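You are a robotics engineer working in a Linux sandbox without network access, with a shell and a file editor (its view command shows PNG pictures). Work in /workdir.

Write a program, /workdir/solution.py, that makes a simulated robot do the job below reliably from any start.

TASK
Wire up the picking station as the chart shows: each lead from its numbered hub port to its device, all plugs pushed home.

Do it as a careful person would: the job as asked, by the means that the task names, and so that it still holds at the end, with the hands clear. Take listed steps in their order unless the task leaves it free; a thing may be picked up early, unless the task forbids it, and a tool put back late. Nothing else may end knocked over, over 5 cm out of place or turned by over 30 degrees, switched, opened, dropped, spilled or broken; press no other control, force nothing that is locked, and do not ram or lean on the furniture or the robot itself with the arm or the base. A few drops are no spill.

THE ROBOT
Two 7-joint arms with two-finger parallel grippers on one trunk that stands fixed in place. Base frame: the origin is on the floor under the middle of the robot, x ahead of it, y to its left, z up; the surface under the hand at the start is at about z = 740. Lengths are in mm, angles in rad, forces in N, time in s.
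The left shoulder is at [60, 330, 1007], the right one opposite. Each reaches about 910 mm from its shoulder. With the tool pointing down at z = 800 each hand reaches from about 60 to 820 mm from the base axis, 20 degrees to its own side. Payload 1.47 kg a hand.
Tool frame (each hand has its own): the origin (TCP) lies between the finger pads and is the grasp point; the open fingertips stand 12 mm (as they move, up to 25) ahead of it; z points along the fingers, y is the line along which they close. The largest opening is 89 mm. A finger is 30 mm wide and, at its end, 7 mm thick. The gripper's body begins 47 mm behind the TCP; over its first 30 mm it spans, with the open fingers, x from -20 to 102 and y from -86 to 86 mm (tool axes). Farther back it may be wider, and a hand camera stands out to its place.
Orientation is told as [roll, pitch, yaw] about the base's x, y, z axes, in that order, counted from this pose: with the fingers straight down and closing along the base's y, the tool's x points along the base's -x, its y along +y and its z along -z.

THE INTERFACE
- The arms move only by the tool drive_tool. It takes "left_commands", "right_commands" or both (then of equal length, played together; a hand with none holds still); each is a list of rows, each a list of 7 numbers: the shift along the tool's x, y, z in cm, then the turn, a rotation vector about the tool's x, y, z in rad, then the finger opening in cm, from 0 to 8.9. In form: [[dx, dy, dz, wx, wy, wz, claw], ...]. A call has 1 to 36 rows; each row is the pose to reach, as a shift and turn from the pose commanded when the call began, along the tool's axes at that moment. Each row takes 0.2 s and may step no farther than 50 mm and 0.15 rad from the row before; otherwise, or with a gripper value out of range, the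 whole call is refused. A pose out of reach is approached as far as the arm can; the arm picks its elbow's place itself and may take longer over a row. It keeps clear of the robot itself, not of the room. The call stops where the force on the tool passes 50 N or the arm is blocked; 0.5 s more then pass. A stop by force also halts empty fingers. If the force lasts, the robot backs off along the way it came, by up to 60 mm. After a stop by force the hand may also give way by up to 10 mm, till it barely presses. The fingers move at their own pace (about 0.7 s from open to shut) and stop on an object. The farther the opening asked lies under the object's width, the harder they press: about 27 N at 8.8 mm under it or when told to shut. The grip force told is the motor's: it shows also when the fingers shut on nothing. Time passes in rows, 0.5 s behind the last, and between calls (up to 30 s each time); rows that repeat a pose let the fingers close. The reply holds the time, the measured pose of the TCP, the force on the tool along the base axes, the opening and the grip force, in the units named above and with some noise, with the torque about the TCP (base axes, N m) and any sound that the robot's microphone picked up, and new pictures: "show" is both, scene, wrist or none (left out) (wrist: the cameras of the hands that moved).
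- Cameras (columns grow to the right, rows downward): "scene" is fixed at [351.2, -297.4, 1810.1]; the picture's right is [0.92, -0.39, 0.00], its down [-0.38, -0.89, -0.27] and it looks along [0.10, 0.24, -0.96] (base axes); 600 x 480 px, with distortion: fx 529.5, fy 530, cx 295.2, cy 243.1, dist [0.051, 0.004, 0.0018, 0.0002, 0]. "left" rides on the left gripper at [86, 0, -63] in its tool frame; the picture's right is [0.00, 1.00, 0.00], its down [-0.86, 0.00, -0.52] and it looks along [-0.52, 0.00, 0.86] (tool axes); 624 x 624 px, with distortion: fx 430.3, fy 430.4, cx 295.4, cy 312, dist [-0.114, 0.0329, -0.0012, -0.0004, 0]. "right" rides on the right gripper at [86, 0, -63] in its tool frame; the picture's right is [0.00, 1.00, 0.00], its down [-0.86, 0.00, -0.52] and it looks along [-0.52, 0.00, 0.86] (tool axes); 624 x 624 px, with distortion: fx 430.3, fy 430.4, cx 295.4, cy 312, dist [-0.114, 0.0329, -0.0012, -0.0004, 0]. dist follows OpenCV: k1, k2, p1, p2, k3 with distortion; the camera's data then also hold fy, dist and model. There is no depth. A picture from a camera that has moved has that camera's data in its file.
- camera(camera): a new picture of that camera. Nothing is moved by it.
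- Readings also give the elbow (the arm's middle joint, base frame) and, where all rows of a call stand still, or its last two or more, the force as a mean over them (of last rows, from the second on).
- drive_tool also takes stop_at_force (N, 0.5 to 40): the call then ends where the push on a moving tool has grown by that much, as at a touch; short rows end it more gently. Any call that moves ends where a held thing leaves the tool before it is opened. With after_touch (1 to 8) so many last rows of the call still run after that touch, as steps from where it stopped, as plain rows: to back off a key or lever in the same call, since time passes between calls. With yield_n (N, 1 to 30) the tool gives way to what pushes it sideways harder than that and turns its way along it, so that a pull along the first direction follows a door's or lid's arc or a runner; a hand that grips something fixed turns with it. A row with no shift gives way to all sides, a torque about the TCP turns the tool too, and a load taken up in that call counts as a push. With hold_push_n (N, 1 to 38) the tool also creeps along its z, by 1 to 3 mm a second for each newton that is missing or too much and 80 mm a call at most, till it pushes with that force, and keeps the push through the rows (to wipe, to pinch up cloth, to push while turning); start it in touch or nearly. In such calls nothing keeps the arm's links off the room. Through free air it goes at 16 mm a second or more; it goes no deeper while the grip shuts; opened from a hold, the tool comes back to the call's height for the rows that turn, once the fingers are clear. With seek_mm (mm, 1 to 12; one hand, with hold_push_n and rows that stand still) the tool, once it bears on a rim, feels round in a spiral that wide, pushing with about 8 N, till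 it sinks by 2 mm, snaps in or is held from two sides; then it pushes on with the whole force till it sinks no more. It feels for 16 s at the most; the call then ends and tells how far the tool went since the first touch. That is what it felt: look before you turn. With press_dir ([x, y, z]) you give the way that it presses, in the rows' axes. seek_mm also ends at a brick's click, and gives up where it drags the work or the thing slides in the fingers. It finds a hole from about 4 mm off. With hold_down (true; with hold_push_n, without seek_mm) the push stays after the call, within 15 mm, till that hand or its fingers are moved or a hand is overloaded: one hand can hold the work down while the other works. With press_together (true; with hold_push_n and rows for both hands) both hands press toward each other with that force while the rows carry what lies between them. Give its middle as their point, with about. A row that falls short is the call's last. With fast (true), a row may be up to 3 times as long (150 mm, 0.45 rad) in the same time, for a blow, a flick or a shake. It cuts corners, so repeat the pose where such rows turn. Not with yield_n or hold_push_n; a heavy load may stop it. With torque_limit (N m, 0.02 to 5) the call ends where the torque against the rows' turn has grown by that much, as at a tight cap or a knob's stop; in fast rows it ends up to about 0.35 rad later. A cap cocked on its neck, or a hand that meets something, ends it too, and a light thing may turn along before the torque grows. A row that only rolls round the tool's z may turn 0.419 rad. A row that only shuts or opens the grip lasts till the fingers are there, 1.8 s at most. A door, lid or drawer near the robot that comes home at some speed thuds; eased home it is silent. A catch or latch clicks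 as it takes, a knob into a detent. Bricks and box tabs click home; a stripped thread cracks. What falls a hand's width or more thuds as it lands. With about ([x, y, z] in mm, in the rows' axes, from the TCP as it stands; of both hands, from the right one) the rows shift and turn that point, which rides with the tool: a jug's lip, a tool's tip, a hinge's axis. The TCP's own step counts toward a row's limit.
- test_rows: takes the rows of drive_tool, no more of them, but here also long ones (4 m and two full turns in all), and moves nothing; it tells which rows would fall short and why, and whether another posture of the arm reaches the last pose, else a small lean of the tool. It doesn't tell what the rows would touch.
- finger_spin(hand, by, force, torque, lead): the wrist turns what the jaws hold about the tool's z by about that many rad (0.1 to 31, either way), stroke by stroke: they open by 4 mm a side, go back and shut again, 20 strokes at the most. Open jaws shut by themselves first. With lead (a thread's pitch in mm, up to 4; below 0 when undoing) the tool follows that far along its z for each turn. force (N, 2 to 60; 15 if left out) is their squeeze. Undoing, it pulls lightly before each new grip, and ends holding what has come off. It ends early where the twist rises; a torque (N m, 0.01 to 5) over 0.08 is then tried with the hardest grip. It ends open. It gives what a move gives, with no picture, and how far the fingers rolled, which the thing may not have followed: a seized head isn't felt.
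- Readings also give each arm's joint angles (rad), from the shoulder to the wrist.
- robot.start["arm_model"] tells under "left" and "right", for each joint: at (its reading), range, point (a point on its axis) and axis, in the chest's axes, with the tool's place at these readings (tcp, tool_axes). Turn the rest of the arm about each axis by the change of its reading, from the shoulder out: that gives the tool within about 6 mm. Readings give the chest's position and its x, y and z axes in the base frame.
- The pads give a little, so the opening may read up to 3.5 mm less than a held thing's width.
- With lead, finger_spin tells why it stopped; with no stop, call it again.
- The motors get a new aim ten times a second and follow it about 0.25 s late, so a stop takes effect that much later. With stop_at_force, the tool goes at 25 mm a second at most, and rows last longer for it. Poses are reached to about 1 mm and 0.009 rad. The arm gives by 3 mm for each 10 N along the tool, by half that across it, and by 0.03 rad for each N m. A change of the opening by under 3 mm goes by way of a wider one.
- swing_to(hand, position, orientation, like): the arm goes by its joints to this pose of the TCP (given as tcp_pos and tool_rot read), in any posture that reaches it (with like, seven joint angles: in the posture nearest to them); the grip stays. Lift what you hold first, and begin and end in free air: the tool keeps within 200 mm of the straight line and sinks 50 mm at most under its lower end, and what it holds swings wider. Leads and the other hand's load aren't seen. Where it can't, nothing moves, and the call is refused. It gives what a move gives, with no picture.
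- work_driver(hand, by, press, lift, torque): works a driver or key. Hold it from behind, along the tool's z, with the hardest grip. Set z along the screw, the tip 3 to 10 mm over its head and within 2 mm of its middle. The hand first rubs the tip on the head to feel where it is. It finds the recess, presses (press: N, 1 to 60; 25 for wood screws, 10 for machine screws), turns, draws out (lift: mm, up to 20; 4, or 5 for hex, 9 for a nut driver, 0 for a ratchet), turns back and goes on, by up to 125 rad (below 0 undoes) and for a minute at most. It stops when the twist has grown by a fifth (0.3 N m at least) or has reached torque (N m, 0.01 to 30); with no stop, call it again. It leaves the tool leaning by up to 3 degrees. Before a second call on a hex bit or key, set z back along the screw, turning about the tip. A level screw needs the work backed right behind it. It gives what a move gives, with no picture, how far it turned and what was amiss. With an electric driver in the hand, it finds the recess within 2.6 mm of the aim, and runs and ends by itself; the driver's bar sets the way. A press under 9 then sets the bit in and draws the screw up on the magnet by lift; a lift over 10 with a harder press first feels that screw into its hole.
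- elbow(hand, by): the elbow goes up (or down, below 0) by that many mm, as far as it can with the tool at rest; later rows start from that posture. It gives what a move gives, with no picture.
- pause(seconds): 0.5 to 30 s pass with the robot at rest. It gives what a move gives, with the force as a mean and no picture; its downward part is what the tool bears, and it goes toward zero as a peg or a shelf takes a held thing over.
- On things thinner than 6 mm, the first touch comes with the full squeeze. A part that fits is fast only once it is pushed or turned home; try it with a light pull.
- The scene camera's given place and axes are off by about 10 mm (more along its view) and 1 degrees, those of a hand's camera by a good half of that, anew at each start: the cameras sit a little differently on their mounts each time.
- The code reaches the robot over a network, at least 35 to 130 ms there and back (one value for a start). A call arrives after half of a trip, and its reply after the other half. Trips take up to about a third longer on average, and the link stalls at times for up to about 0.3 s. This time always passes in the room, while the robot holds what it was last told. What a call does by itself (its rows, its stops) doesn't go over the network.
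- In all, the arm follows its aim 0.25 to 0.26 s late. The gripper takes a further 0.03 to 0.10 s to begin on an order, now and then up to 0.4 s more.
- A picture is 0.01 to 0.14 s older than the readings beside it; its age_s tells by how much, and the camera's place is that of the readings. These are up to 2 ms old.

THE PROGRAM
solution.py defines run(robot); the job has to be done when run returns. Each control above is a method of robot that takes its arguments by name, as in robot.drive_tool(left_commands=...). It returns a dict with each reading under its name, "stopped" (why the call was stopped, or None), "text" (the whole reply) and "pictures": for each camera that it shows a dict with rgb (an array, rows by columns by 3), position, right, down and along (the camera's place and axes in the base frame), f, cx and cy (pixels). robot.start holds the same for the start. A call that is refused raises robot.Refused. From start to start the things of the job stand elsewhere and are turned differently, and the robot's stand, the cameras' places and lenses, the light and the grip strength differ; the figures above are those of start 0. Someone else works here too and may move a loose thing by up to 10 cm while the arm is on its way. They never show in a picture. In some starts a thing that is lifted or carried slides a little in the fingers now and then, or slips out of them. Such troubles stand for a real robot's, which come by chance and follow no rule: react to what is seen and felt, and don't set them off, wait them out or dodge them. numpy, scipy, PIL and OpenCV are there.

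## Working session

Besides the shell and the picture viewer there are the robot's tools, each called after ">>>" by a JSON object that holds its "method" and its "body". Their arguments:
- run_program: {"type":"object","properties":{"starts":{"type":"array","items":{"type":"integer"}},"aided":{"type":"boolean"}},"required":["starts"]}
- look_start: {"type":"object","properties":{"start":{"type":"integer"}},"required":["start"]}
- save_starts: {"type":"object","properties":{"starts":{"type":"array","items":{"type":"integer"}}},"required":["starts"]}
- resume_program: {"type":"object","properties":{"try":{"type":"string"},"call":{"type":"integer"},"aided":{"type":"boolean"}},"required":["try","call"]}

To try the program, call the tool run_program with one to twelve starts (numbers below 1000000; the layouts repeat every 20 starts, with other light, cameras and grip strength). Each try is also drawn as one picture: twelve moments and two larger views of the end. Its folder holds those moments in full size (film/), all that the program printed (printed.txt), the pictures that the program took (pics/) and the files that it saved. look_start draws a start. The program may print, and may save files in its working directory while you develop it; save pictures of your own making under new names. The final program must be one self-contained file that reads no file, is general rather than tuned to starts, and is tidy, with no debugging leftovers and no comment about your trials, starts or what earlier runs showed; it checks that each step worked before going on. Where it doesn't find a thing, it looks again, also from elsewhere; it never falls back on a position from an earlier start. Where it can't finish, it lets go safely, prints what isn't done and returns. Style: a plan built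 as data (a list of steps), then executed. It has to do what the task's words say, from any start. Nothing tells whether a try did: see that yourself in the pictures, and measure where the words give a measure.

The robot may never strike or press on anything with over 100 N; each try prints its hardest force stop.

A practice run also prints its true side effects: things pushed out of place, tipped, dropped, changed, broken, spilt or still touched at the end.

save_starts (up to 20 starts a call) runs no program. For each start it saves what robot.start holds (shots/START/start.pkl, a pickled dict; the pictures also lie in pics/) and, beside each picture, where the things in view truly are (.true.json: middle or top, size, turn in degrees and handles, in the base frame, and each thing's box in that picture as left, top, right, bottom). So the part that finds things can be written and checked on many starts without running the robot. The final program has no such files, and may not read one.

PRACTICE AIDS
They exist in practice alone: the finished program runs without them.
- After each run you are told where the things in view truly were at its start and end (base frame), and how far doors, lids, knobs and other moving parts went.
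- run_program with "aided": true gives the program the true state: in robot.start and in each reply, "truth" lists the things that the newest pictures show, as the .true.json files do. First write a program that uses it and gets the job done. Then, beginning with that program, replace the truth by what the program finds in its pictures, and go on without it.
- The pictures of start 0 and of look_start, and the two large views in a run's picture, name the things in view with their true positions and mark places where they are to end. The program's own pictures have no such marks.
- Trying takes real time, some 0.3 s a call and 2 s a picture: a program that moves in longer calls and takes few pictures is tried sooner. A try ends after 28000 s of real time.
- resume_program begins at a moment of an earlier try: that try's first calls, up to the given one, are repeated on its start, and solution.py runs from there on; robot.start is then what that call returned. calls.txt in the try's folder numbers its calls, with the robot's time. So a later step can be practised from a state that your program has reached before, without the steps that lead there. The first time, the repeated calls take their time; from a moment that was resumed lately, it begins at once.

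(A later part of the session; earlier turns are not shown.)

```bash
cd /workdir/dev; cat p2_see.py
```

```text
# ---------------------------------------------------------------- pictures

class View:
    """A hand camera's picture, with the error of the camera's mount taken out."""

    def __init__(self, picture, mount=np.zeros(6)):
        self.picture = picture
        self.rgb = picture["rgb"]
        axes = np.stack([picture["right"], picture["down"], picture["along"]], 1)
        self.eye = picture["position"] + axes @ mount[:3]
        self.axes = axes @ Rotation.from_rotvec(mount[3:]).as_matrix()
        self.focal = np.array([picture["f"], picture.get("fy", picture["f"])])
        self.centre = np.array([picture["cx"], picture["cy"]])
        self.lens = np.asarray(picture.get("dist", np.zeros(5)), float)
        self.labels = None
        self.distances = {}

    def distort(self, x, y):
        k1, k2, p1, p2, k3 = self.lens
        r2 = x * x + y * y
        radial = 1 + r2 * (k1 + r2 * (k2 + r2 * k3))
        return np.stack([x * radial + 2 * p1 * x * y + p2 * (r2 + 2 * x * x),
                         y * radial + 2 * p2 * x * y + p1 * (r2 + 2 * y * y)], -1)

    def project(self, points):
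        """Pixel (column, row) and mm per pixel of each point."""
        local = (points - self.eye) @ self.axes
        depth = np.maximum(local[..., 2], 1.0)
        pixels = self.distort(local[..., 0] / depth, local[..., 1] / depth) * self.focal + self.centre
        return pixels, depth / self.focal[0]

    def rays(self, pixels):
        seen = (np.asarray(pixels, float) - self.centre) / self.focal
        flat = seen.copy()
        for _ in range(8):
            flat += seen - self.distort(flat[..., 0], flat[..., 1])
        return np.concatenate([flat, np.ones_like(flat[..., :1])], -1) @ self.axes.T

    def on_level(self, pixels, z):
        rays = self.rays(pixels)
        return self.eye + rays * (z - self.eye[2]) / np.minimum(rays[..., 2:], -1e-3)

    def label_at(self, pixels):
        rows, columns = self.labels.shape
        column, row = np.rint(pixels[..., 0]), np.rint(pixels[..., 1])
        inside = (column >= 0) & (column < columns) & (row >= 0) & (row < rows)
        found = self.labels[np.clip(row, 0, rows - 1).astype(int), np.clip(column, 0, columns - 1).astype(int)]
        return np.where(inside, found, HIDDEN)

    def hull(self, points):
        """A mask of the pixels that the points' convex hull covers."""
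        mask = np.zeros(self.rgb.shape[:2], np.uint8)
        pixels = np.clip(self.project(points)[0], -2000, 2000)
        cv2.fillConvexPoly(mask, cv2.convexHull(np.rint(pixels).astype(np.int32)), 1)
        return mask > 0

    def classify(self, station):
        """Label each pixel as bare table, a lead's colour, or hidden by something else."""
        rows, columns = self.rgb.shape[:2]
        rgb = cv2.GaussianBlur(self.rgb.astype(np.float32), (0, 0), 0.7)
        grid = np.stack(np.meshgrid(np.arange(1.5, columns, 4), np.arange(1.5, rows, 4)), -1)
        ground = self.on_level(grid, station.table + BODY[2])
        ahead = station.in_front(ground)
        bench = (ahead > 0) & (np.linalg.norm(ground - station.pose[:3], axis=-1) < 800)
        bench &= ~station.hides(ground, self.eye)
        small = cv2.resize(rgb, bench.shape[::-1], interpolation=cv2.INTER_AREA)
        sample = small[bench & (ahead < BENCH_DEPTH)]
        if len(sample) < 200:
            sample = small.reshape(-1, 3)
        grey = np.median(sample[sample.mean(1) > 0.55 * np.percentile(sample.mean(1), 80)], 0)

        rgb /= grey
        hue, saturation, value = cv2.split(cv2.cvtColor(rgb, cv2.COLOR_RGB2HSV))
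        bench = cv2.resize(bench.astype(np.uint8), (columns, rows), interpolation=cv2.INTER_NEAREST) > 0
        neutral = bench & (saturation < 0.22) & (value > 0.4)
        brightness = rgb.mean(-1)
        relative = brightness / table_brightness(brightness, neutral)
        self.labels = np.where(bench & (value > 0.4) & (saturation < 0.3), BARE, HIDDEN).astype(np.uint8)
        self.labels[neutral & (relative > 1.2)] = LABEL["white"]
        for colour, (first, last, least) in HUES.items():
            own = ((hue - first) % 360 < last - first) & (saturation > least) & (value > 0.33)
            if colour == "blue":  # the hub is a duller blue
                own &= bench | (saturation > 0.5)
            self.labels[own] = LABEL[colour]
        return self

    def hide(self, points, colour):
        self.labels[self.hull(points) & (self.labels == LABEL[colour])] = HIDDEN
        self.distances.pop(colour, None)

    def probe(self, points, colour):
        """How far outside this colour's patches each point appears (mm), and the label there."""
        if colour not in self.distances:
            own = (self.labels == LABEL[colour]).astype(np.uint8)
            outside = cv2.distanceTransform(1 - own, cv2.DIST_L2, 5)
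            inside = cv2.distanceTransform(own, cv2.DIST_L2, 5)
            signed = np.where(own > 0, 0.5 - inside, np.minimum(outside, 200) - 0.5)
            self.distances[colour] = cv2.GaussianBlur(signed.astype(np.float32), (0, 0), 0.8)
        pixels, scale = self.project(points)
        distance = ndimage.map_coordinates(
            self.distances[colour], [pixels[..., 1], pixels[..., 0]], order=1, mode="nearest")
        return distance * scale, self.label_at(pixels)


def table_brightness(brightness, neutral):
    """The bare table's brightness around each pixel, with the white lead left out."""
    size = (brightness.shape[1] // 4, brightness.shape[0] // 4)
    small = cv2.resize(brightness, size, interpolation=cv2.INTER_AREA)
    usable = cv2.resize(neutral.astype(np.float32), size, interpolation=cv2.INTER_AREA) > 0.99
    level = np.ones_like(small)
    for sigma in (20, 10, 7):
        weight = (usable & (small < 1.17 * level)).astype(np.float32)
        level = (cv2.GaussianBlur(small * weight, (0, 0), sigma) + 0.01 * level) / (
            cv2.GaussianBlur(weight, (0, 0), sigma) + 0.01)
    window = np.ones((23, 23), np.uint8)
    darkest = cv2.erode(np.where(usable, small, 9).astype(np.float32), window)
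    level = np.maximum(level, cv2.dilate(np.where(darkest < 9, darkest, 0).astype(np.float32), window))
    return cv2.resize(level, brightness.shape[::-1], interpolation=cv2.INTER_LINEAR)


# ---------------------------------------------------------------- finding the station

def dark_holes(rgb):
    """The middle pixels of the dark spots that a light plate surrounds."""
    grey = cv2.GaussianBlur(rgb.astype(np.float32).mean(2), (0, 0), 0.6)
    rows, columns = grey.shape
    found = []
    for threshold in (22, 30, 40, 52, 66, 82, 100, 120, 145):
        count, blobs, stats, centres = cv2.connectedComponentsWithStats((grey < threshold).astype(np.uint8))
        for i in range(1, count):
            x, y, w, h, area = stats[i]
            compact = area >= max(3, 0.5 * w * h) and max(w, h) <= min(70, 3.8 * min(w, h))
            if not compact or min(x, y, columns - x - w, rows - y - h) < 8:
                continue
            if any(np.hypot(*(centres[i] - other)) < max(w, h) / 2 + 1 for other in found):
                continue
            window = np.s_[y - 8:y + h + 8, x - 8:x + w + 8]
            patch, blob = grey[window], blobs[window] == i
            away = cv2.distanceTransform((~blob).astype(np.uint8), cv2.DIST_L2, 3)
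            rim = min(6.0, max(2.5, 0.25 * min(w, h) + 1.5))
            ring = patch[(away > rim) & (away <= rim + 1.5)]
            dark, light = np.percentile(patch[blob], 20), np.median(ring)
            if np.percentile(ring, 5) < 0.8 * light or light < max(1.8 * dark, dark + 25):
                continue
            weight = np.clip(2 * (light - patch) / (light - dark) - 0.5, 0, 1) * (away <= rim)
            found.append(np.array(ndimage.center_of_mass(weight))[::-1] + [x - 8, y - 8])
    return np.reshape(found, (-1, 2))


def recognise_station(view):
    """Match the row of sockets in a picture from afar: (sockets matched, station)."""
    points = view.on_level(dark_holes(view.rgb), TABLE_LEVEL + SOCKET_HEIGHT)[:, :2]
    points = points[np.linalg.norm(points - view.eye[:2], axis=1) < 900]
    lefts = np.array(list(SOCKETS.values()), float)
    best, station = 0.0, None
        length = np.linalg.norm(a - b)
        if length < 130 or a[1] - b[1] < 0.8 * length:
            continue
        for i, j in zip(*np.nonzero(np.abs((lefts[:, None] - lefts) / length - 1) < 0.06)):
            leftward = (a - b) / (lefts[i] - lefts[j])
            middle = a - lefts[i] * leftward
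            gaps = np.linalg.norm((middle + lefts[:, None] * leftward)[:, None] - points, axis=-1).min(1)
            score = np.maximum(1 - (gaps / 7) ** 2, 0).sum()
            if score > best:
                best = score
                station = Station(*middle, TABLE_LEVEL, np.arctan2(-leftward[0], leftward[1]))
    return best, station


def match_holes(view, pixels, station, within):
    """Pairs of a socket's index and the pixel of its hole."""
    rays = view.rays(pixels)
    ahead = (station.pose[:3] - view.eye) @ station.inward / np.maximum(rays @ station.inward, 1e-3)
    points = view.eye + rays * ahead[:, None]
    pairs = []
    for index, hole in enumerate(station.holes()):
        gaps = np.linalg.norm(points - hole, axis=1)
        if len(gaps) and gaps.min() < within:
            pairs.append((index, pixels[gaps.argmin()]))
    return pairs


def adjust(station, mounts, sightings, leeway, wobble=0.0):
    """Fit the station's place on the table and both cameras' mounts to the holes seen.

    A sighting is (side, picture, pairs); leeway is that of the table's level, and
    wobble that of each picture's pose, as a share of a mount's.
    Returns the station, the mounts and the usual error in pixels.
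    """
    sides = list(mounts)
    slack = np.array([6, 6, 6, 0.012, 0.012, 0.012])
    noise = 0.1 if wobble else 0.5  # pixels

    def unpack(x):
        shifts = x[4:].reshape(-1, 6) * slack
        return Station(*x[:4]), dict(zip(sides, shifts)), shifts[len(sides):] * wobble

    def errors(x):
        fitted, fitted_mounts, wobbles = unpack(x)
        holes = fitted.holes()
        return np.concatenate([
            (View(picture, fitted_mounts[side] + shift).project(holes[[i for i, _ in pairs]])[0]
             - [pixel for _, pixel in pairs]).ravel()
            for (side, picture, pairs), shift in itertools.zip_longest(sightings, wobbles, fillvalue=0)])

    def residuals(x):
        return np.r_[errors(x) / noise, x[4:], (x[2] - station.table) / leeway]

    x = np.concatenate([station.pose[[0, 1, 2, 5]], *(mounts[side] / slack for side in sides),
                        np.zeros(6 * len(sightings) if wobble else 0)])
    for loss in ("soft_l1", "cauchy"):
        x = least_squares(residuals, x, loss=loss, f_scale=2, x_scale="jac", max_nfev=30).x
    return (*unpack(x)[:2], np.median(np.abs(errors(x))))


# ---------------------------------------------------------------- finding plugs

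def body_edges():
    """Points along the body's twelve edges, with the normals of the two faces at each."""
    points, first, second = [], [], []
    unit = np.eye(3)
    for along, count in enumerate((7, 5, 3)):
        b, c = [axis for axis in range(3) if axis != along]
        for sign_b, sign_c, t in itertools.product((-1, 1), (-1, 1), np.linspace(-0.85, 0.85, count)):
            points.append((t * unit[along] + sign_b * unit[b] + sign_c * unit[c]) * (BODY - ROUNDING))
            first.append(sign_b * unit[b])
            second.append(sign_c * unit[c])
    return np.array(points), np.array(first), np.array(second)


EDGE_POINTS, EDGE_FIRST, EDGE_SECOND = body_edges()
BOOT_AXIS = lattice([-16.0, -18.0, -20.0, -22.0, -23.5, -27.0], [0], [0])
BOOT_RADII = np.array([3.3, 3.05, 2.8, 2.55, 2.35, 2.0])
CORE_POINTS = np.r_[lattice([-11, -4, 4, 11], [-4.5, 0, 4.5], [5.5]), BOOT_AXIS]
BODY_CORNERS = lattice((-1, 1), (-1, 1), (-1, 1)) * BODY


def outline(poses, view, colour):
    """For plugs at these poses: points on the outline in the plug's frame, and which of them show."""
    rotations = turn(poses[:, 3:])
    eyes = np.einsum("ni,nij->nj", view.eye - poses[:, :3], rotations)[:, None]
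    sight = eyes - EDGE_POINTS
    a, b = (sight * EDGE_FIRST).sum(-1), (sight * EDGE_SECOND).sum(-1)
    if colour == "white":  # only the faces that look upward are brighter than the table
        a, b = (np.where(rotations[:, 2] @ normals.T > 0.5, facing, np.minimum(facing, -0.7 * np.abs(other)))
                for normals, facing, other in ((EDGE_FIRST, a, b), (EDGE_SECOND, b, a)))
    outward = np.abs(b)[..., None] * EDGE_FIRST + np.abs(a)[..., None] * EDGE_SECOND
    outward /= np.hypot(a, b)[..., None] + 1e-9
    body = EDGE_POINTS + ROUNDING * outward
    length, width, height = TIPS[colour]
    tip = np.array([BODY[0] + length + 0.5, width / 2 + 0.7, height / 2 + 0.7])
    body_shows = ((a * b < 0)
                  & ~crosses_box(body, sight, np.array([-50, -4.2, -4.2]), np.array([-BODY[0], 4.2, 4.2]), -1, 1)
                  & ~crosses_box(body, sight, np.array([BODY[0], -tip[1], -tip[2]]), tip))
    across = np.cross([1, 0, 0], eyes)
    across /= np.linalg.norm(across, axis=-1, keepdims=True)
    boot = np.concatenate([BOOT_AXIS + sign * BOOT_RADII[:, None] * across for sign in (-1, 1)], 1)
    boot_shows = ~crosses_box(boot, eyes - boot, -BODY - 0.7, BODY + 0.7, -1, 1)
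    return np.concatenate([body, boot], 1), np.concatenate([body_shows, boot_shows], 1)


def place_all(poses, points):
    return poses[:, None, :3] + points @ turn(poses[:, 3:]).transpose(0, 2, 1)


def misfit(poses, views, colour, limit=2.0):
    """From 0, where a plug at the pose explains the pictures, to 1."""
    poses = np.atleast_2d(poses)
    total = np.zeros(len(poses))
    for view in views:
        points, shows = outline(poses, view, colour)
        distance, label = view.probe(place_all(poses, points), colour)
        covered = (label != BARE) & (label != LABEL[colour])
        edge = np.minimum(np.abs(distance) / limit, np.where(covered, 0.55, np.where(distance < 0, 0.8, 1)))
        label = view.probe(place_all(poses, CORE_POINTS), colour)[1]
        core = np.where(label == LABEL[colour], 0, np.where(label == BARE, 1, 0.55))
        total += 0.7 * (edge * shows).sum(1) / np.maximum(shows.sum(1), 1) + 0.3 * core.mean(1)
    return total / len(views)


def refine(pose, views, colour, spread, frame=np.zeros(6)):
    """Pull the plug's outline onto the colour's edges. pose is in frame; spread is each number's leeway."""
    spread = np.asarray(spread, float)
    steps = np.r_[np.zeros((1, 6)), np.diag([0.2, 0.2, 0.2, 0.02, 0.015, 0.015])]
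    start = np.array(pose, float)
    change = np.zeros(6)  # in units of spread
    for scale in (3.0, 3.0, 2.0, 2.0, 1.5, 1.2, 1.0, 0.8, 0.8, 0.8):
        tried = start + change * spread + steps
        rotations = turn(frame[3:]) @ turn(tried[:, 3:])
        tried = np.c_[place(frame, tried[:, :3]), Rotation.from_matrix(rotations).as_euler("xyz")]
        normal, gradient = np.eye(6), change.copy()
        for view in views:
            points, shows = outline(tried[:1], view, colour)
            distance, label = view.probe(place_all(tried, points[shows]), colour)
            usable = (label[0] == BARE) | (label[0] == LABEL[colour]) | (distance[0] < 0.5 * scale)
            weight = usable / (1 + (distance[0] / scale) ** 2) ** 2 / 0.6 ** 2
            slope = (distance[1:] - distance[0]) * (spread / np.diag(steps[1:]))[:, None]
            normal += (slope * weight) @ slope.T
            gradient += (slope * weight) @ distance[0]
        change -= np.linalg.solve(normal, gradient)
    return start + change * spread


FLAT = (20, 20, 0, 0, 0, 1.0)  # leeway of a plug that lies flat on the table
LOOSE = (20, 20, 6, 0.25, 0.15, 1.0)


@dataclass
class Plug:
    colour: str
    pose: np.ndarray
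    misfit: float

    def gap(self, point):
        return np.linalg.norm(self.pose[:2] - point[:2])


def distinct(fits, worst):
    """The best two fits that are not of the same plug."""
    plugs = []
    for plug in sorted(fits, key=lambda fit: fit.misfit):
        if plug.misfit < worst and all(plug.gap(other.pose) > 13.5 for other in plugs):
            plugs.append(plug)
    return plugs[:2]


def find_plugs(view, colour, station, near=None, within=np.inf):
    """Up to two plugs of this colour that lie on the table, the best match first."""
    level = station.table + BODY[2]
    own = view.labels == LABEL[colour]
    solid = own | ((view.labels > HIDDEN) & (view.labels != LABEL["white"]))
    thickness = cv2.distanceTransform(solid.astype(np.uint8), cv2.DIST_L2, 5)
    rows, columns = np.nonzero(own & (thickness > 2.5))
    centres = view.on_level(np.c_[columns, rows], level)
    local = station.local(centres)
    thickness = thickness[rows, columns] * view.project(centres)[1]
    keep = ((thickness > 4.6) & (thickness < 22) & (local[:, 0] < -6) & (local[:, 0] > -BENCH_DEPTH - 60)
            & (np.abs(local[:, 1]) < 650))
    if near is not None:
        keep &= np.linalg.norm(centres[:, :2] - near[:2], axis=1) < within
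    spots = np.unique(np.rint(centres[keep, :2] / 3), axis=0) * 3
    if not len(spots):
        return []
    spots = spots[::len(spots) // 400 + 1]
    headings = np.arange(24) * np.pi / 12
    poses = np.zeros((len(spots) * len(headings), 6))
    poses[:, :2], poses[:, 2], poses[:, 5] = np.repeat(spots, len(headings), 0), level, np.tile(headings, len(spots))
    rough = misfit(poses, [view], colour, limit=4.0)

    fits = []
    while len(fits) < 8 and rough.min() < 0.6:
        start = poses[rough.argmin()]
        pose = refine(start, [view], colour, FLAT)
        fits.append(Plug(colour, pose, misfit(pose, [view], colour)[0]))
        alike = (np.linalg.norm(poses[:, :2] - start[:2], axis=1) < 9) & (np.abs(wrap(poses[:, 5] - start[5])) < 1)
        rough[alike] = 1
    return distinct(fits, 0.5)


def measure_plug(plug, views, station):
    """Fit a plug to several pictures: flat on the table, unless a tilted pose is clearly better."""
    flat = np.r_[plug.pose[:2], station.table + BODY[2], 0, 0, plug.pose[5]]
    flat = refine(flat, views, plug.colour, FLAT)
    best = Plug(plug.colour, flat, misfit(flat, views, plug.colour)[0])
    bar = best.misfit - 0.04
    if best.misfit < 0.13:
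        return best
    for up, roll in ((0, 0), (2, -0.6), (2, 0.6), (2, np.pi / 2), (9, 0), (20, 0)):
        pose = refine(flat + [0, 0, up, roll, 0, 0], views, plug.colour, LOOSE)
        sunk = station.table - (place(pose, BODY_CORNERS)[:, 2].min() + 0.5)
        pose = lifted(pose, max(sunk, 0))
        pose[3] = wrap(2 * pose[3]) / 2
        score = misfit(pose, views, plug.colour)[0]
        if score < bar:
            best, bar = Plug(plug.colour, pose, score), score
    return best


def measure_plugs(views, colour, station, near):
    """The plugs of this colour near a place, as all the close views show them."""
    guesses = sorted((guess for view in views for guess in find_plugs(view, colour, station, near, 70)),
                     key=lambda guess: guess.misfit)
    fits = []
    for guess in guesses:
        if not any(guess.gap(fit.pose) < 4 and abs(wrap(guess.pose[5] - fit.pose[5])) < 0.3 for fit in fits):
            fits.append(measure_plug(guess, views, station))
    return distinct(fits, 0.42)


def sticks_out(view, colour, seat):
    """How far a plug stands out from its seat, or None if it does not show there."""
    fits = [refine(np.array([-out, 0, 0, 0, 0, 0]), [view], colour, (4, 1, 0.3, 0, 0, 0.02), seat) for out in (0, 6)]
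    scores = [misfit(compose(seat, fit), [view], colour)[0] for fit in fits]
    return -fits[np.argmin(scores)][0] if min(scores) < 0.45 else None
```

```bash
cd /workdir/dev; cat p3_hand.py
```

```text
# ---------------------------------------------------------------- moving a hand

class Hand:
    """One arm with its gripper and camera. Its yaw counts on past half a turn, as the wrist is wound."""

    def __init__(self, robot, side):
        self.robot, self.side = robot, side
        self.sign = 1 if side == "left" else -1
        self.shoulder = SHOULDER * [1, self.sign, 1]
        self.mount = np.zeros(6)
        self.opening = WIDE_OPEN
        self.read(robot.start)
        self.aim = self.pose  # the pose that the arm is taken to be commanded to

    def call(self, control, **arguments):
        try:
            return getattr(self.robot, control)(**arguments)
        except self.robot.Refused as refusal:
            raise Trouble(f"the robot refused {control}: {refusal}") from None

    def read(self, reply):
        self.joints = np.array(reply[f"{self.side}_joint angles"])
        self.pose = np.r_[reply[f"{self.side}_tcp_pos"], reply[f"{self.side}_tool_rot"]]
        wound = self.middle_yaw(self.pose) + self.sign * self.joints[6]
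        self.pose[5] = wound + wrap(self.pose[5] - wound)
        self.width = reply[f"{self.side}_width"]
        self.force = np.array(reply.get(f"{self.side}_mean force", reply[f"{self.side}_force"]))
        return reply

    def middle_yaw(self, pose):
        x, y, _ = pose[:3] - self.shoulder
        return np.arctan2(y, x) + self.sign * WRIST_MIDDLE

    def span(self, pose):
        """From the shoulder to the wrist's centre, with the hand at this pose."""
        up = turn(pose[3:])[:, 2]
        span = pose[:3] + WRIST_BACK * up - self.shoulder
        across = span - (span @ up) * up
        return span - WRIST_ASIDE * across / np.linalg.norm(across)

    def reaches(self, pose):
        return (FULL_SPAN[0] < np.linalg.norm(self.span(pose)) < FULL_SPAN[1]
                and abs(wrap(pose[5] - self.middle_yaw(pose))) < WRIST_PLAY)

    def strain(self, pose):
        """Grows with the way to the pose, and steeply where the arm is folded or stretched right out."""
        span = np.linalg.norm(self.span(pose))
        return span / 300 + abs(span - np.clip(span, *EASY_SPAN)) / 10

    def within_reach(self, pose):
        span = self.span(pose)
        length = np.linalg.norm(span)
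        return pose + np.r_[span * (np.clip(length, *EASY_SPAN) / length - 1), 0, 0, 0]

    def wound(self, pose):
        """The same pose, with the yaw that the wrist can get to."""
        middle = self.middle_yaw(pose)
        return np.r_[pose[:5], middle + wrap(pose[5] - middle)]

    def drive(self, poses, show="none", **options):
        axes = turn(self.aim[3:]) @ TOOL_AXES
        rows = [[*((pose[:3] - self.aim[:3]) @ axes / 10).tolist(),
                 *Rotation.from_matrix(axes.T @ turn(pose[3:]) @ TOOL_AXES).as_rotvec().tolist(),
                 self.opening / 10] for pose in poses]
        reply = self.read(self.call("drive_tool", **{f"{self.side}_commands": rows}, show=show, **options))
        arrived = not reply["stopped"] and self.is_at(poses[-1], 2.0)
        self.aim = 0.55 * poses[-1] + 0.45 * self.pose if arrived else self.pose
        return reply

    def move(self, *targets, step=40.0, hold=0, show="none", **options):
        """Go through the targets in straight lines. Returns the last reply; a stop ends the move."""
        poses = [self.aim]
        for target in map(self.wound, targets):
            change = target - poses[-1]
            count = int(max(np.linalg.norm(change[:3]) / step, np.linalg.norm(change[3:]) / 0.13)) + 1
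            poses += list(np.linspace(poses[-1], target, count + 1)[1:])
        poses = poses[1:] + poses[-1:] * hold
        while True:
            too_far = (i for i, pose in enumerate(poses) if i == 36 or abs(pose[5] - self.pose[5]) > 2.8)
            count = next(too_far, len(poses))
            reply = self.drive(poses[:count], show if count == len(poses) else "none", **options)
            if count == len(poses) or reply["stopped"] or not self.is_at(poses[count - 1]):
                return reply
            poses = poses[count:]

    def is_at(self, pose, within=4.0):
        error = pose - self.pose
        return np.linalg.norm(error[:3]) < within and np.abs(wrap(error[3:])).max() < 0.02 + 0.008 * within

    def go(self, *targets, **options):
        """Like move, but the hand has to arrive."""
        reply = self.move(*targets, **options)
        if not self.is_at(targets[-1]):
            raise Trouble(f"the {self.side} hand did not get to {np.round(targets[-1], 2)}: {reply['stopped']}")
        return reply

    def settle(self, pose):
        for _ in range(2):
            if not self.is_at(pose, 1.0):
                self.go(pose, hold=1)

    def grip(self, opening, show="none"):
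        self.opening = opening
        return self.drive([self.aim] * 2, show)

    def swing(self, pose, joints):
        """Go to the pose by the joints, into the posture that is nearest to these angles."""
        self.read(self.call("swing_to", hand=self.side, position=pose[:3].tolist(),
                            orientation=wrap(pose[3:]).tolist(), like=joints.tolist()))
        self.aim = self.pose

    def route(self, target):
        """The corners of a way to the target that stays above the station."""
        level = TABLE_LEVEL + TRAVEL_HEIGHT
        rise = [at_height(self.pose, level)] if self.pose[2] < level - 30 else []
        arrive = [at_height(target, level)] if target[2] < level - 30 else []
        return [*rise, *arrive, target]

    def look(self, pose):
        """Take a picture from this pose, or from as near to it as the arm gets."""
        reply = self.move(*self.route(self.within_reach(pose)), hold=1, show="wrist")
        if reply["stopped"]:
            raise Trouble(f"the {self.side} hand met something: {reply['stopped']}")
        return self.view(reply)

    def view(self, reply=None):
        """The hand camera's picture in the reply, or else a new one."""
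        if not reply or self.side not in reply.get("pictures", {}):
            reply = self.call("camera", camera=self.side)
        return View(reply["pictures"][self.side], self.mount)


# ---------------------------------------------------------------- choosing a grip

def gripper_shell(opening):
    """Points on the outside of the fingers, the gripper's body and the camera, in the hand's frame."""
    z = np.arange(-FINGER_TIP, 76, 5)
    half_x = np.interp(z, [35, 47], [FINGER_HALF + 0.5, 22])
    half_y = np.interp(z, [-25, -10, 10, 20, 50], [*(opening / 2 + np.array([7, 13, 17, 34])), 67])
    sides = [np.c_[a * half_x, b * half_y, z] for a in (-1, 1) for b in (-1, 0, 1)]
    x = np.arange(-124.0, -20, 6)
    underside = np.interp(x, [-124, -106, -70, -20], [70, 42, 63, 85])
    return np.concatenate(sides + [np.c_[x, np.full(len(x), y), underside] for y in (-25, 0, 25)])


def plug_points(colour):
    length, width, height = TIPS[colour]
    return np.r_[lattice(np.linspace(-1, 1, 12), np.linspace(-1, 1, 8), (0, 1)) * BODY,
                 lattice(np.arange(0, length + 1, 2) + BODY[0], (-width / 2, 0, width / 2), [height / 2]),
                 lattice(np.arange(BOOT_END, -BODY[0], 2), (-3, 0, 3), [3])]


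def solid_clutter(plugs):
    """Points on these plugs, and how much it matters that a finger keeps off each."""
    points = np.concatenate([np.zeros((0, 3))] + [place(plug.pose, plug_points(plug.colour)) for plug in plugs])
    return points, np.full(len(points), 5.0)


def clutter_around(plug, views, others, station):
    """As solid_clutter, together with the cables near the plug: the places coloured in all the views."""
    grid = lattice(np.arange(-55, 36, 2.5), np.arange(-44, 45, 2), (4, 11, 15, 20, 26, 33, 41, 50))
    points = place(np.r_[plug.pose[:2], station.table, 0, 0, plug.pose[5]], grid)
    labels = np.array([view.label_at(view.project(points)[0]) for view in views])
    taken = np.zeros(len(points), bool)
    x, y, _ = unplace(plug.pose, points).T
    for colour, label in LABEL.items():
        shown = (labels > BARE).all(0) & ((labels == label).sum(0) >= 2)
        if colour == plug.colour:
            shown &= np.abs(y) > np.where(x > -BODY[0] - 3, BODY[1] + 2.5, 5.5)
        elif colour == "white":  # metal tips look white too
            shown &= (np.abs(y) > BODY[1]) | (x < BODY[0] - 3)
        taken |= shown
    solid, weights = solid_clutter(others)
    return np.r_[points[taken], solid], np.r_[np.where(grid[taken, 2] < 5, 0.05, 0.25), weights]


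@dataclass(frozen=True)
class Hold:
    """A way to hold a plug."""
    part: str
    spot: tuple    # between the fingers, in the plug's frame
    facings: tuple  # the hand's yaw in the plug's frame
    opening: float
    depths: tuple  # the least and the most that the fingertips go past the plug's axis
    cost: float


ALONG, ACROSS = (np.pi, 0.0), (np.pi / 2, -np.pi / 2)
HOLDS = (
    Hold("sides", (-6.5, 0), ALONG, PLUG_OPENING, (-1.5, 4.0), 0.0),
    Hold("sides", (-6.5, 0), ALONG, 22, (-1.5, 4.0), 0.3),
    Hold("sides", (-6.5, 0), ALONG, PLUG_OPENING, (-1.5, 1.2), 0.0),
    Hold("sides", (-6.5, 0), ALONG, 22, (-1.5, 1.2), 0.3),
    Hold("sides", (16, 0), ALONG, 23, (-1.5, 1.2), 1.5),
    Hold("boot", (-31, 0), ALONG, 12, (2.0, 5.5), 1.0),
    Hold("ends", (0, 0), ACROSS, 35, (-4.0, -4.0), 1.0),
    Hold("ends", (0, 9), ACROSS, 35, (-4.0, -4.0), 1.3),
    Hold("ends", (0, -9), ACROSS, 35, (-4.0, -4.0), 1.3),
)
TILTS = lattice((0, 0.2, -0.2, 0.35, -0.35), (0, 0.17, 0.32, -0.17))  # roll and pitch of the hand
WIDTHS = {"sides": (11.5, 18.5), "boot": (3.0, 9.5), "ends": (25.5, 30.0)}


@dataclass
class Grip:
    hand: Hand
    hold: Hold
    pose: np.ndarray
    spot: np.ndarray  # the plug's pose
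    cost: float

    def held(self, plug, hand_pose):
        """Where the plug sits in the hand once the fingers have shut on it."""
        held = compose(invert(hand_pose), plug.pose)
        if self.hold.part == "sides":
            return np.array([held[0], 0, held[2], 0, held[4], np.pi * round(held[5] / np.pi)])
        return held

    def plugs_in(self, plug, seat, station):
        """Whether the plug can go into this seat held like this."""
        if self.hold.part != "sides":
            return False
        grasp = invert(self.held(plug, self.pose))
        poses = [compose(pose, grasp) for pose in np.linspace(before_socket(seat, plug.colour), seat, 3)]
        shell = gripper_shell(PLUG_OPENING)
        return all(self.hand.reaches(pose) and station.clearance(place(pose, shell)) > 2 for pose in poses)

    def likeness(self, other):
        """1 for the same grip, falling to 0 for one that differs clearly."""
        change = self.pose - other.pose
        distance = np.r_[change[:3] / 20, wrap(change[3:]) / 0.5]
        return np.exp(-distance @ distance) * (1 if self.hand is other.hand else 0.5)


def before_socket(seat, colour, gap=5.0):
    return compose(seat, np.array([-TIPS[colour][0] - gap, 0, 0, 0, 0, 0]))


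def off_the_table(pose, opening, station):
    """The hand's pose, raised as far as the gripper needs to stay above the table."""
    return lifted(pose, max(station.table + 0.8 - place(pose, gripper_shell(opening))[:, 2].min(), 0))


def backed_off(pose, by):
    return np.r_[place(pose, [0, 0, by]), pose[3:]]


def grips_for(plug, hands, clutter, station):
    """The ways to take the plug from above, the best first."""
    points, weights = clutter
    upright = np.r_[plug.pose[:3], 0, plug.pose[4:]]
    grips = []
    for hold, tilt in itertools.product(HOLDS, TILTS):
        if hold.part == "ends" and tilt.any():
            continue
        shell = gripper_shell(hold.opening)
        for facing in hold.facings:
            pose = compose(upright, np.array([*hold.spot, 0, 0, 0, facing]))
            pose[3:5] = np.clip(pose[3:5], -0.5, 0.5) + tilt
            rise = turn(pose[3:])[2]
            room = pose[2] - station.table - 0.8 - np.abs(rise[:2]) @ [FINGER_HALF, hold.opening / 2 + 7]
            depth = min(hold.depths[1], room / rise[2])
            bite = depth + (hold.part == "boot") * 12 * np.cos(facing) * np.sin(tilt[1])
            if bite < max(hold.depths[0], 10.5 * abs(tilt[0]) - 4.1):
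                continue
            pose = backed_off(pose, FINGER_TIP - depth)
            if min(station.clearance(place(backed_off(pose, by), shell)) for by in (0, 20)) < 3:
                continue
            x, y, z = unplace(pose, points).T
            outer = hold.opening / 2 + np.interp(z, [-25, -10, 10, 20], [9, 15, 19, 36])
            crowding = weights[(np.abs(x) < FINGER_HALF + 1.5) & (np.abs(y) < outer) & (z > -FINGER_TIP - 0.5)].sum()
            cost = crowding + hold.cost + 0.5 * (facing == 0) + np.abs(tilt) @ [3, 2] + 0.05 * (4 - depth)
            grips += [Grip(hand, hold, pose, plug.pose, cost + hand.strain(pose))
                      for hand in hands if hand.reaches(pose)]
    return sorted(grips, key=lambda grip: grip.cost)


def free_spots(plug, view, station, goal, headings):
    """Poses near the plug at which it would lie in the open, the best first."""
    shifts = lattice(np.arange(-110, 111, 10), np.arange(-110, 111, 10), headings)
    poses = np.zeros((len(shifts), 6))
    poses[:, :2], poses[:, 2], poses[:, 5] = plug.pose[:2] + shifts[:, :2], station.table + BODY[2], shifts[:, 2]
    footprint = place_all(poses, lattice(np.arange(-26, 27, 4), np.arange(-28, 29, 4), [-3]))
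    labels = view.label_at(view.project(footprint)[0])
    vacated = (np.abs(unplace(plug.pose, footprint)[..., :2] - [-12, 0]) < [42, 11]).all(-1)
    taken = np.where(labels == HIDDEN, 0.15, labels > HIDDEN) * ~vacated
    ahead = station.in_front(poses[:, :3])
    cost = (30 * taken.mean(1) + np.maximum(85 - ahead, 0) / 10 + np.maximum(ahead - BENCH_DEPTH + 70, 0) / 10
            + np.linalg.norm(poses[:, :2] - goal[:2], axis=1) / 250 + np.linalg.norm(shifts[:, :2], axis=1) / 200
            + np.abs(wrap(poses[:, 5] - plug.pose[5])) / 2)
    return poses[cost.argsort()]
```

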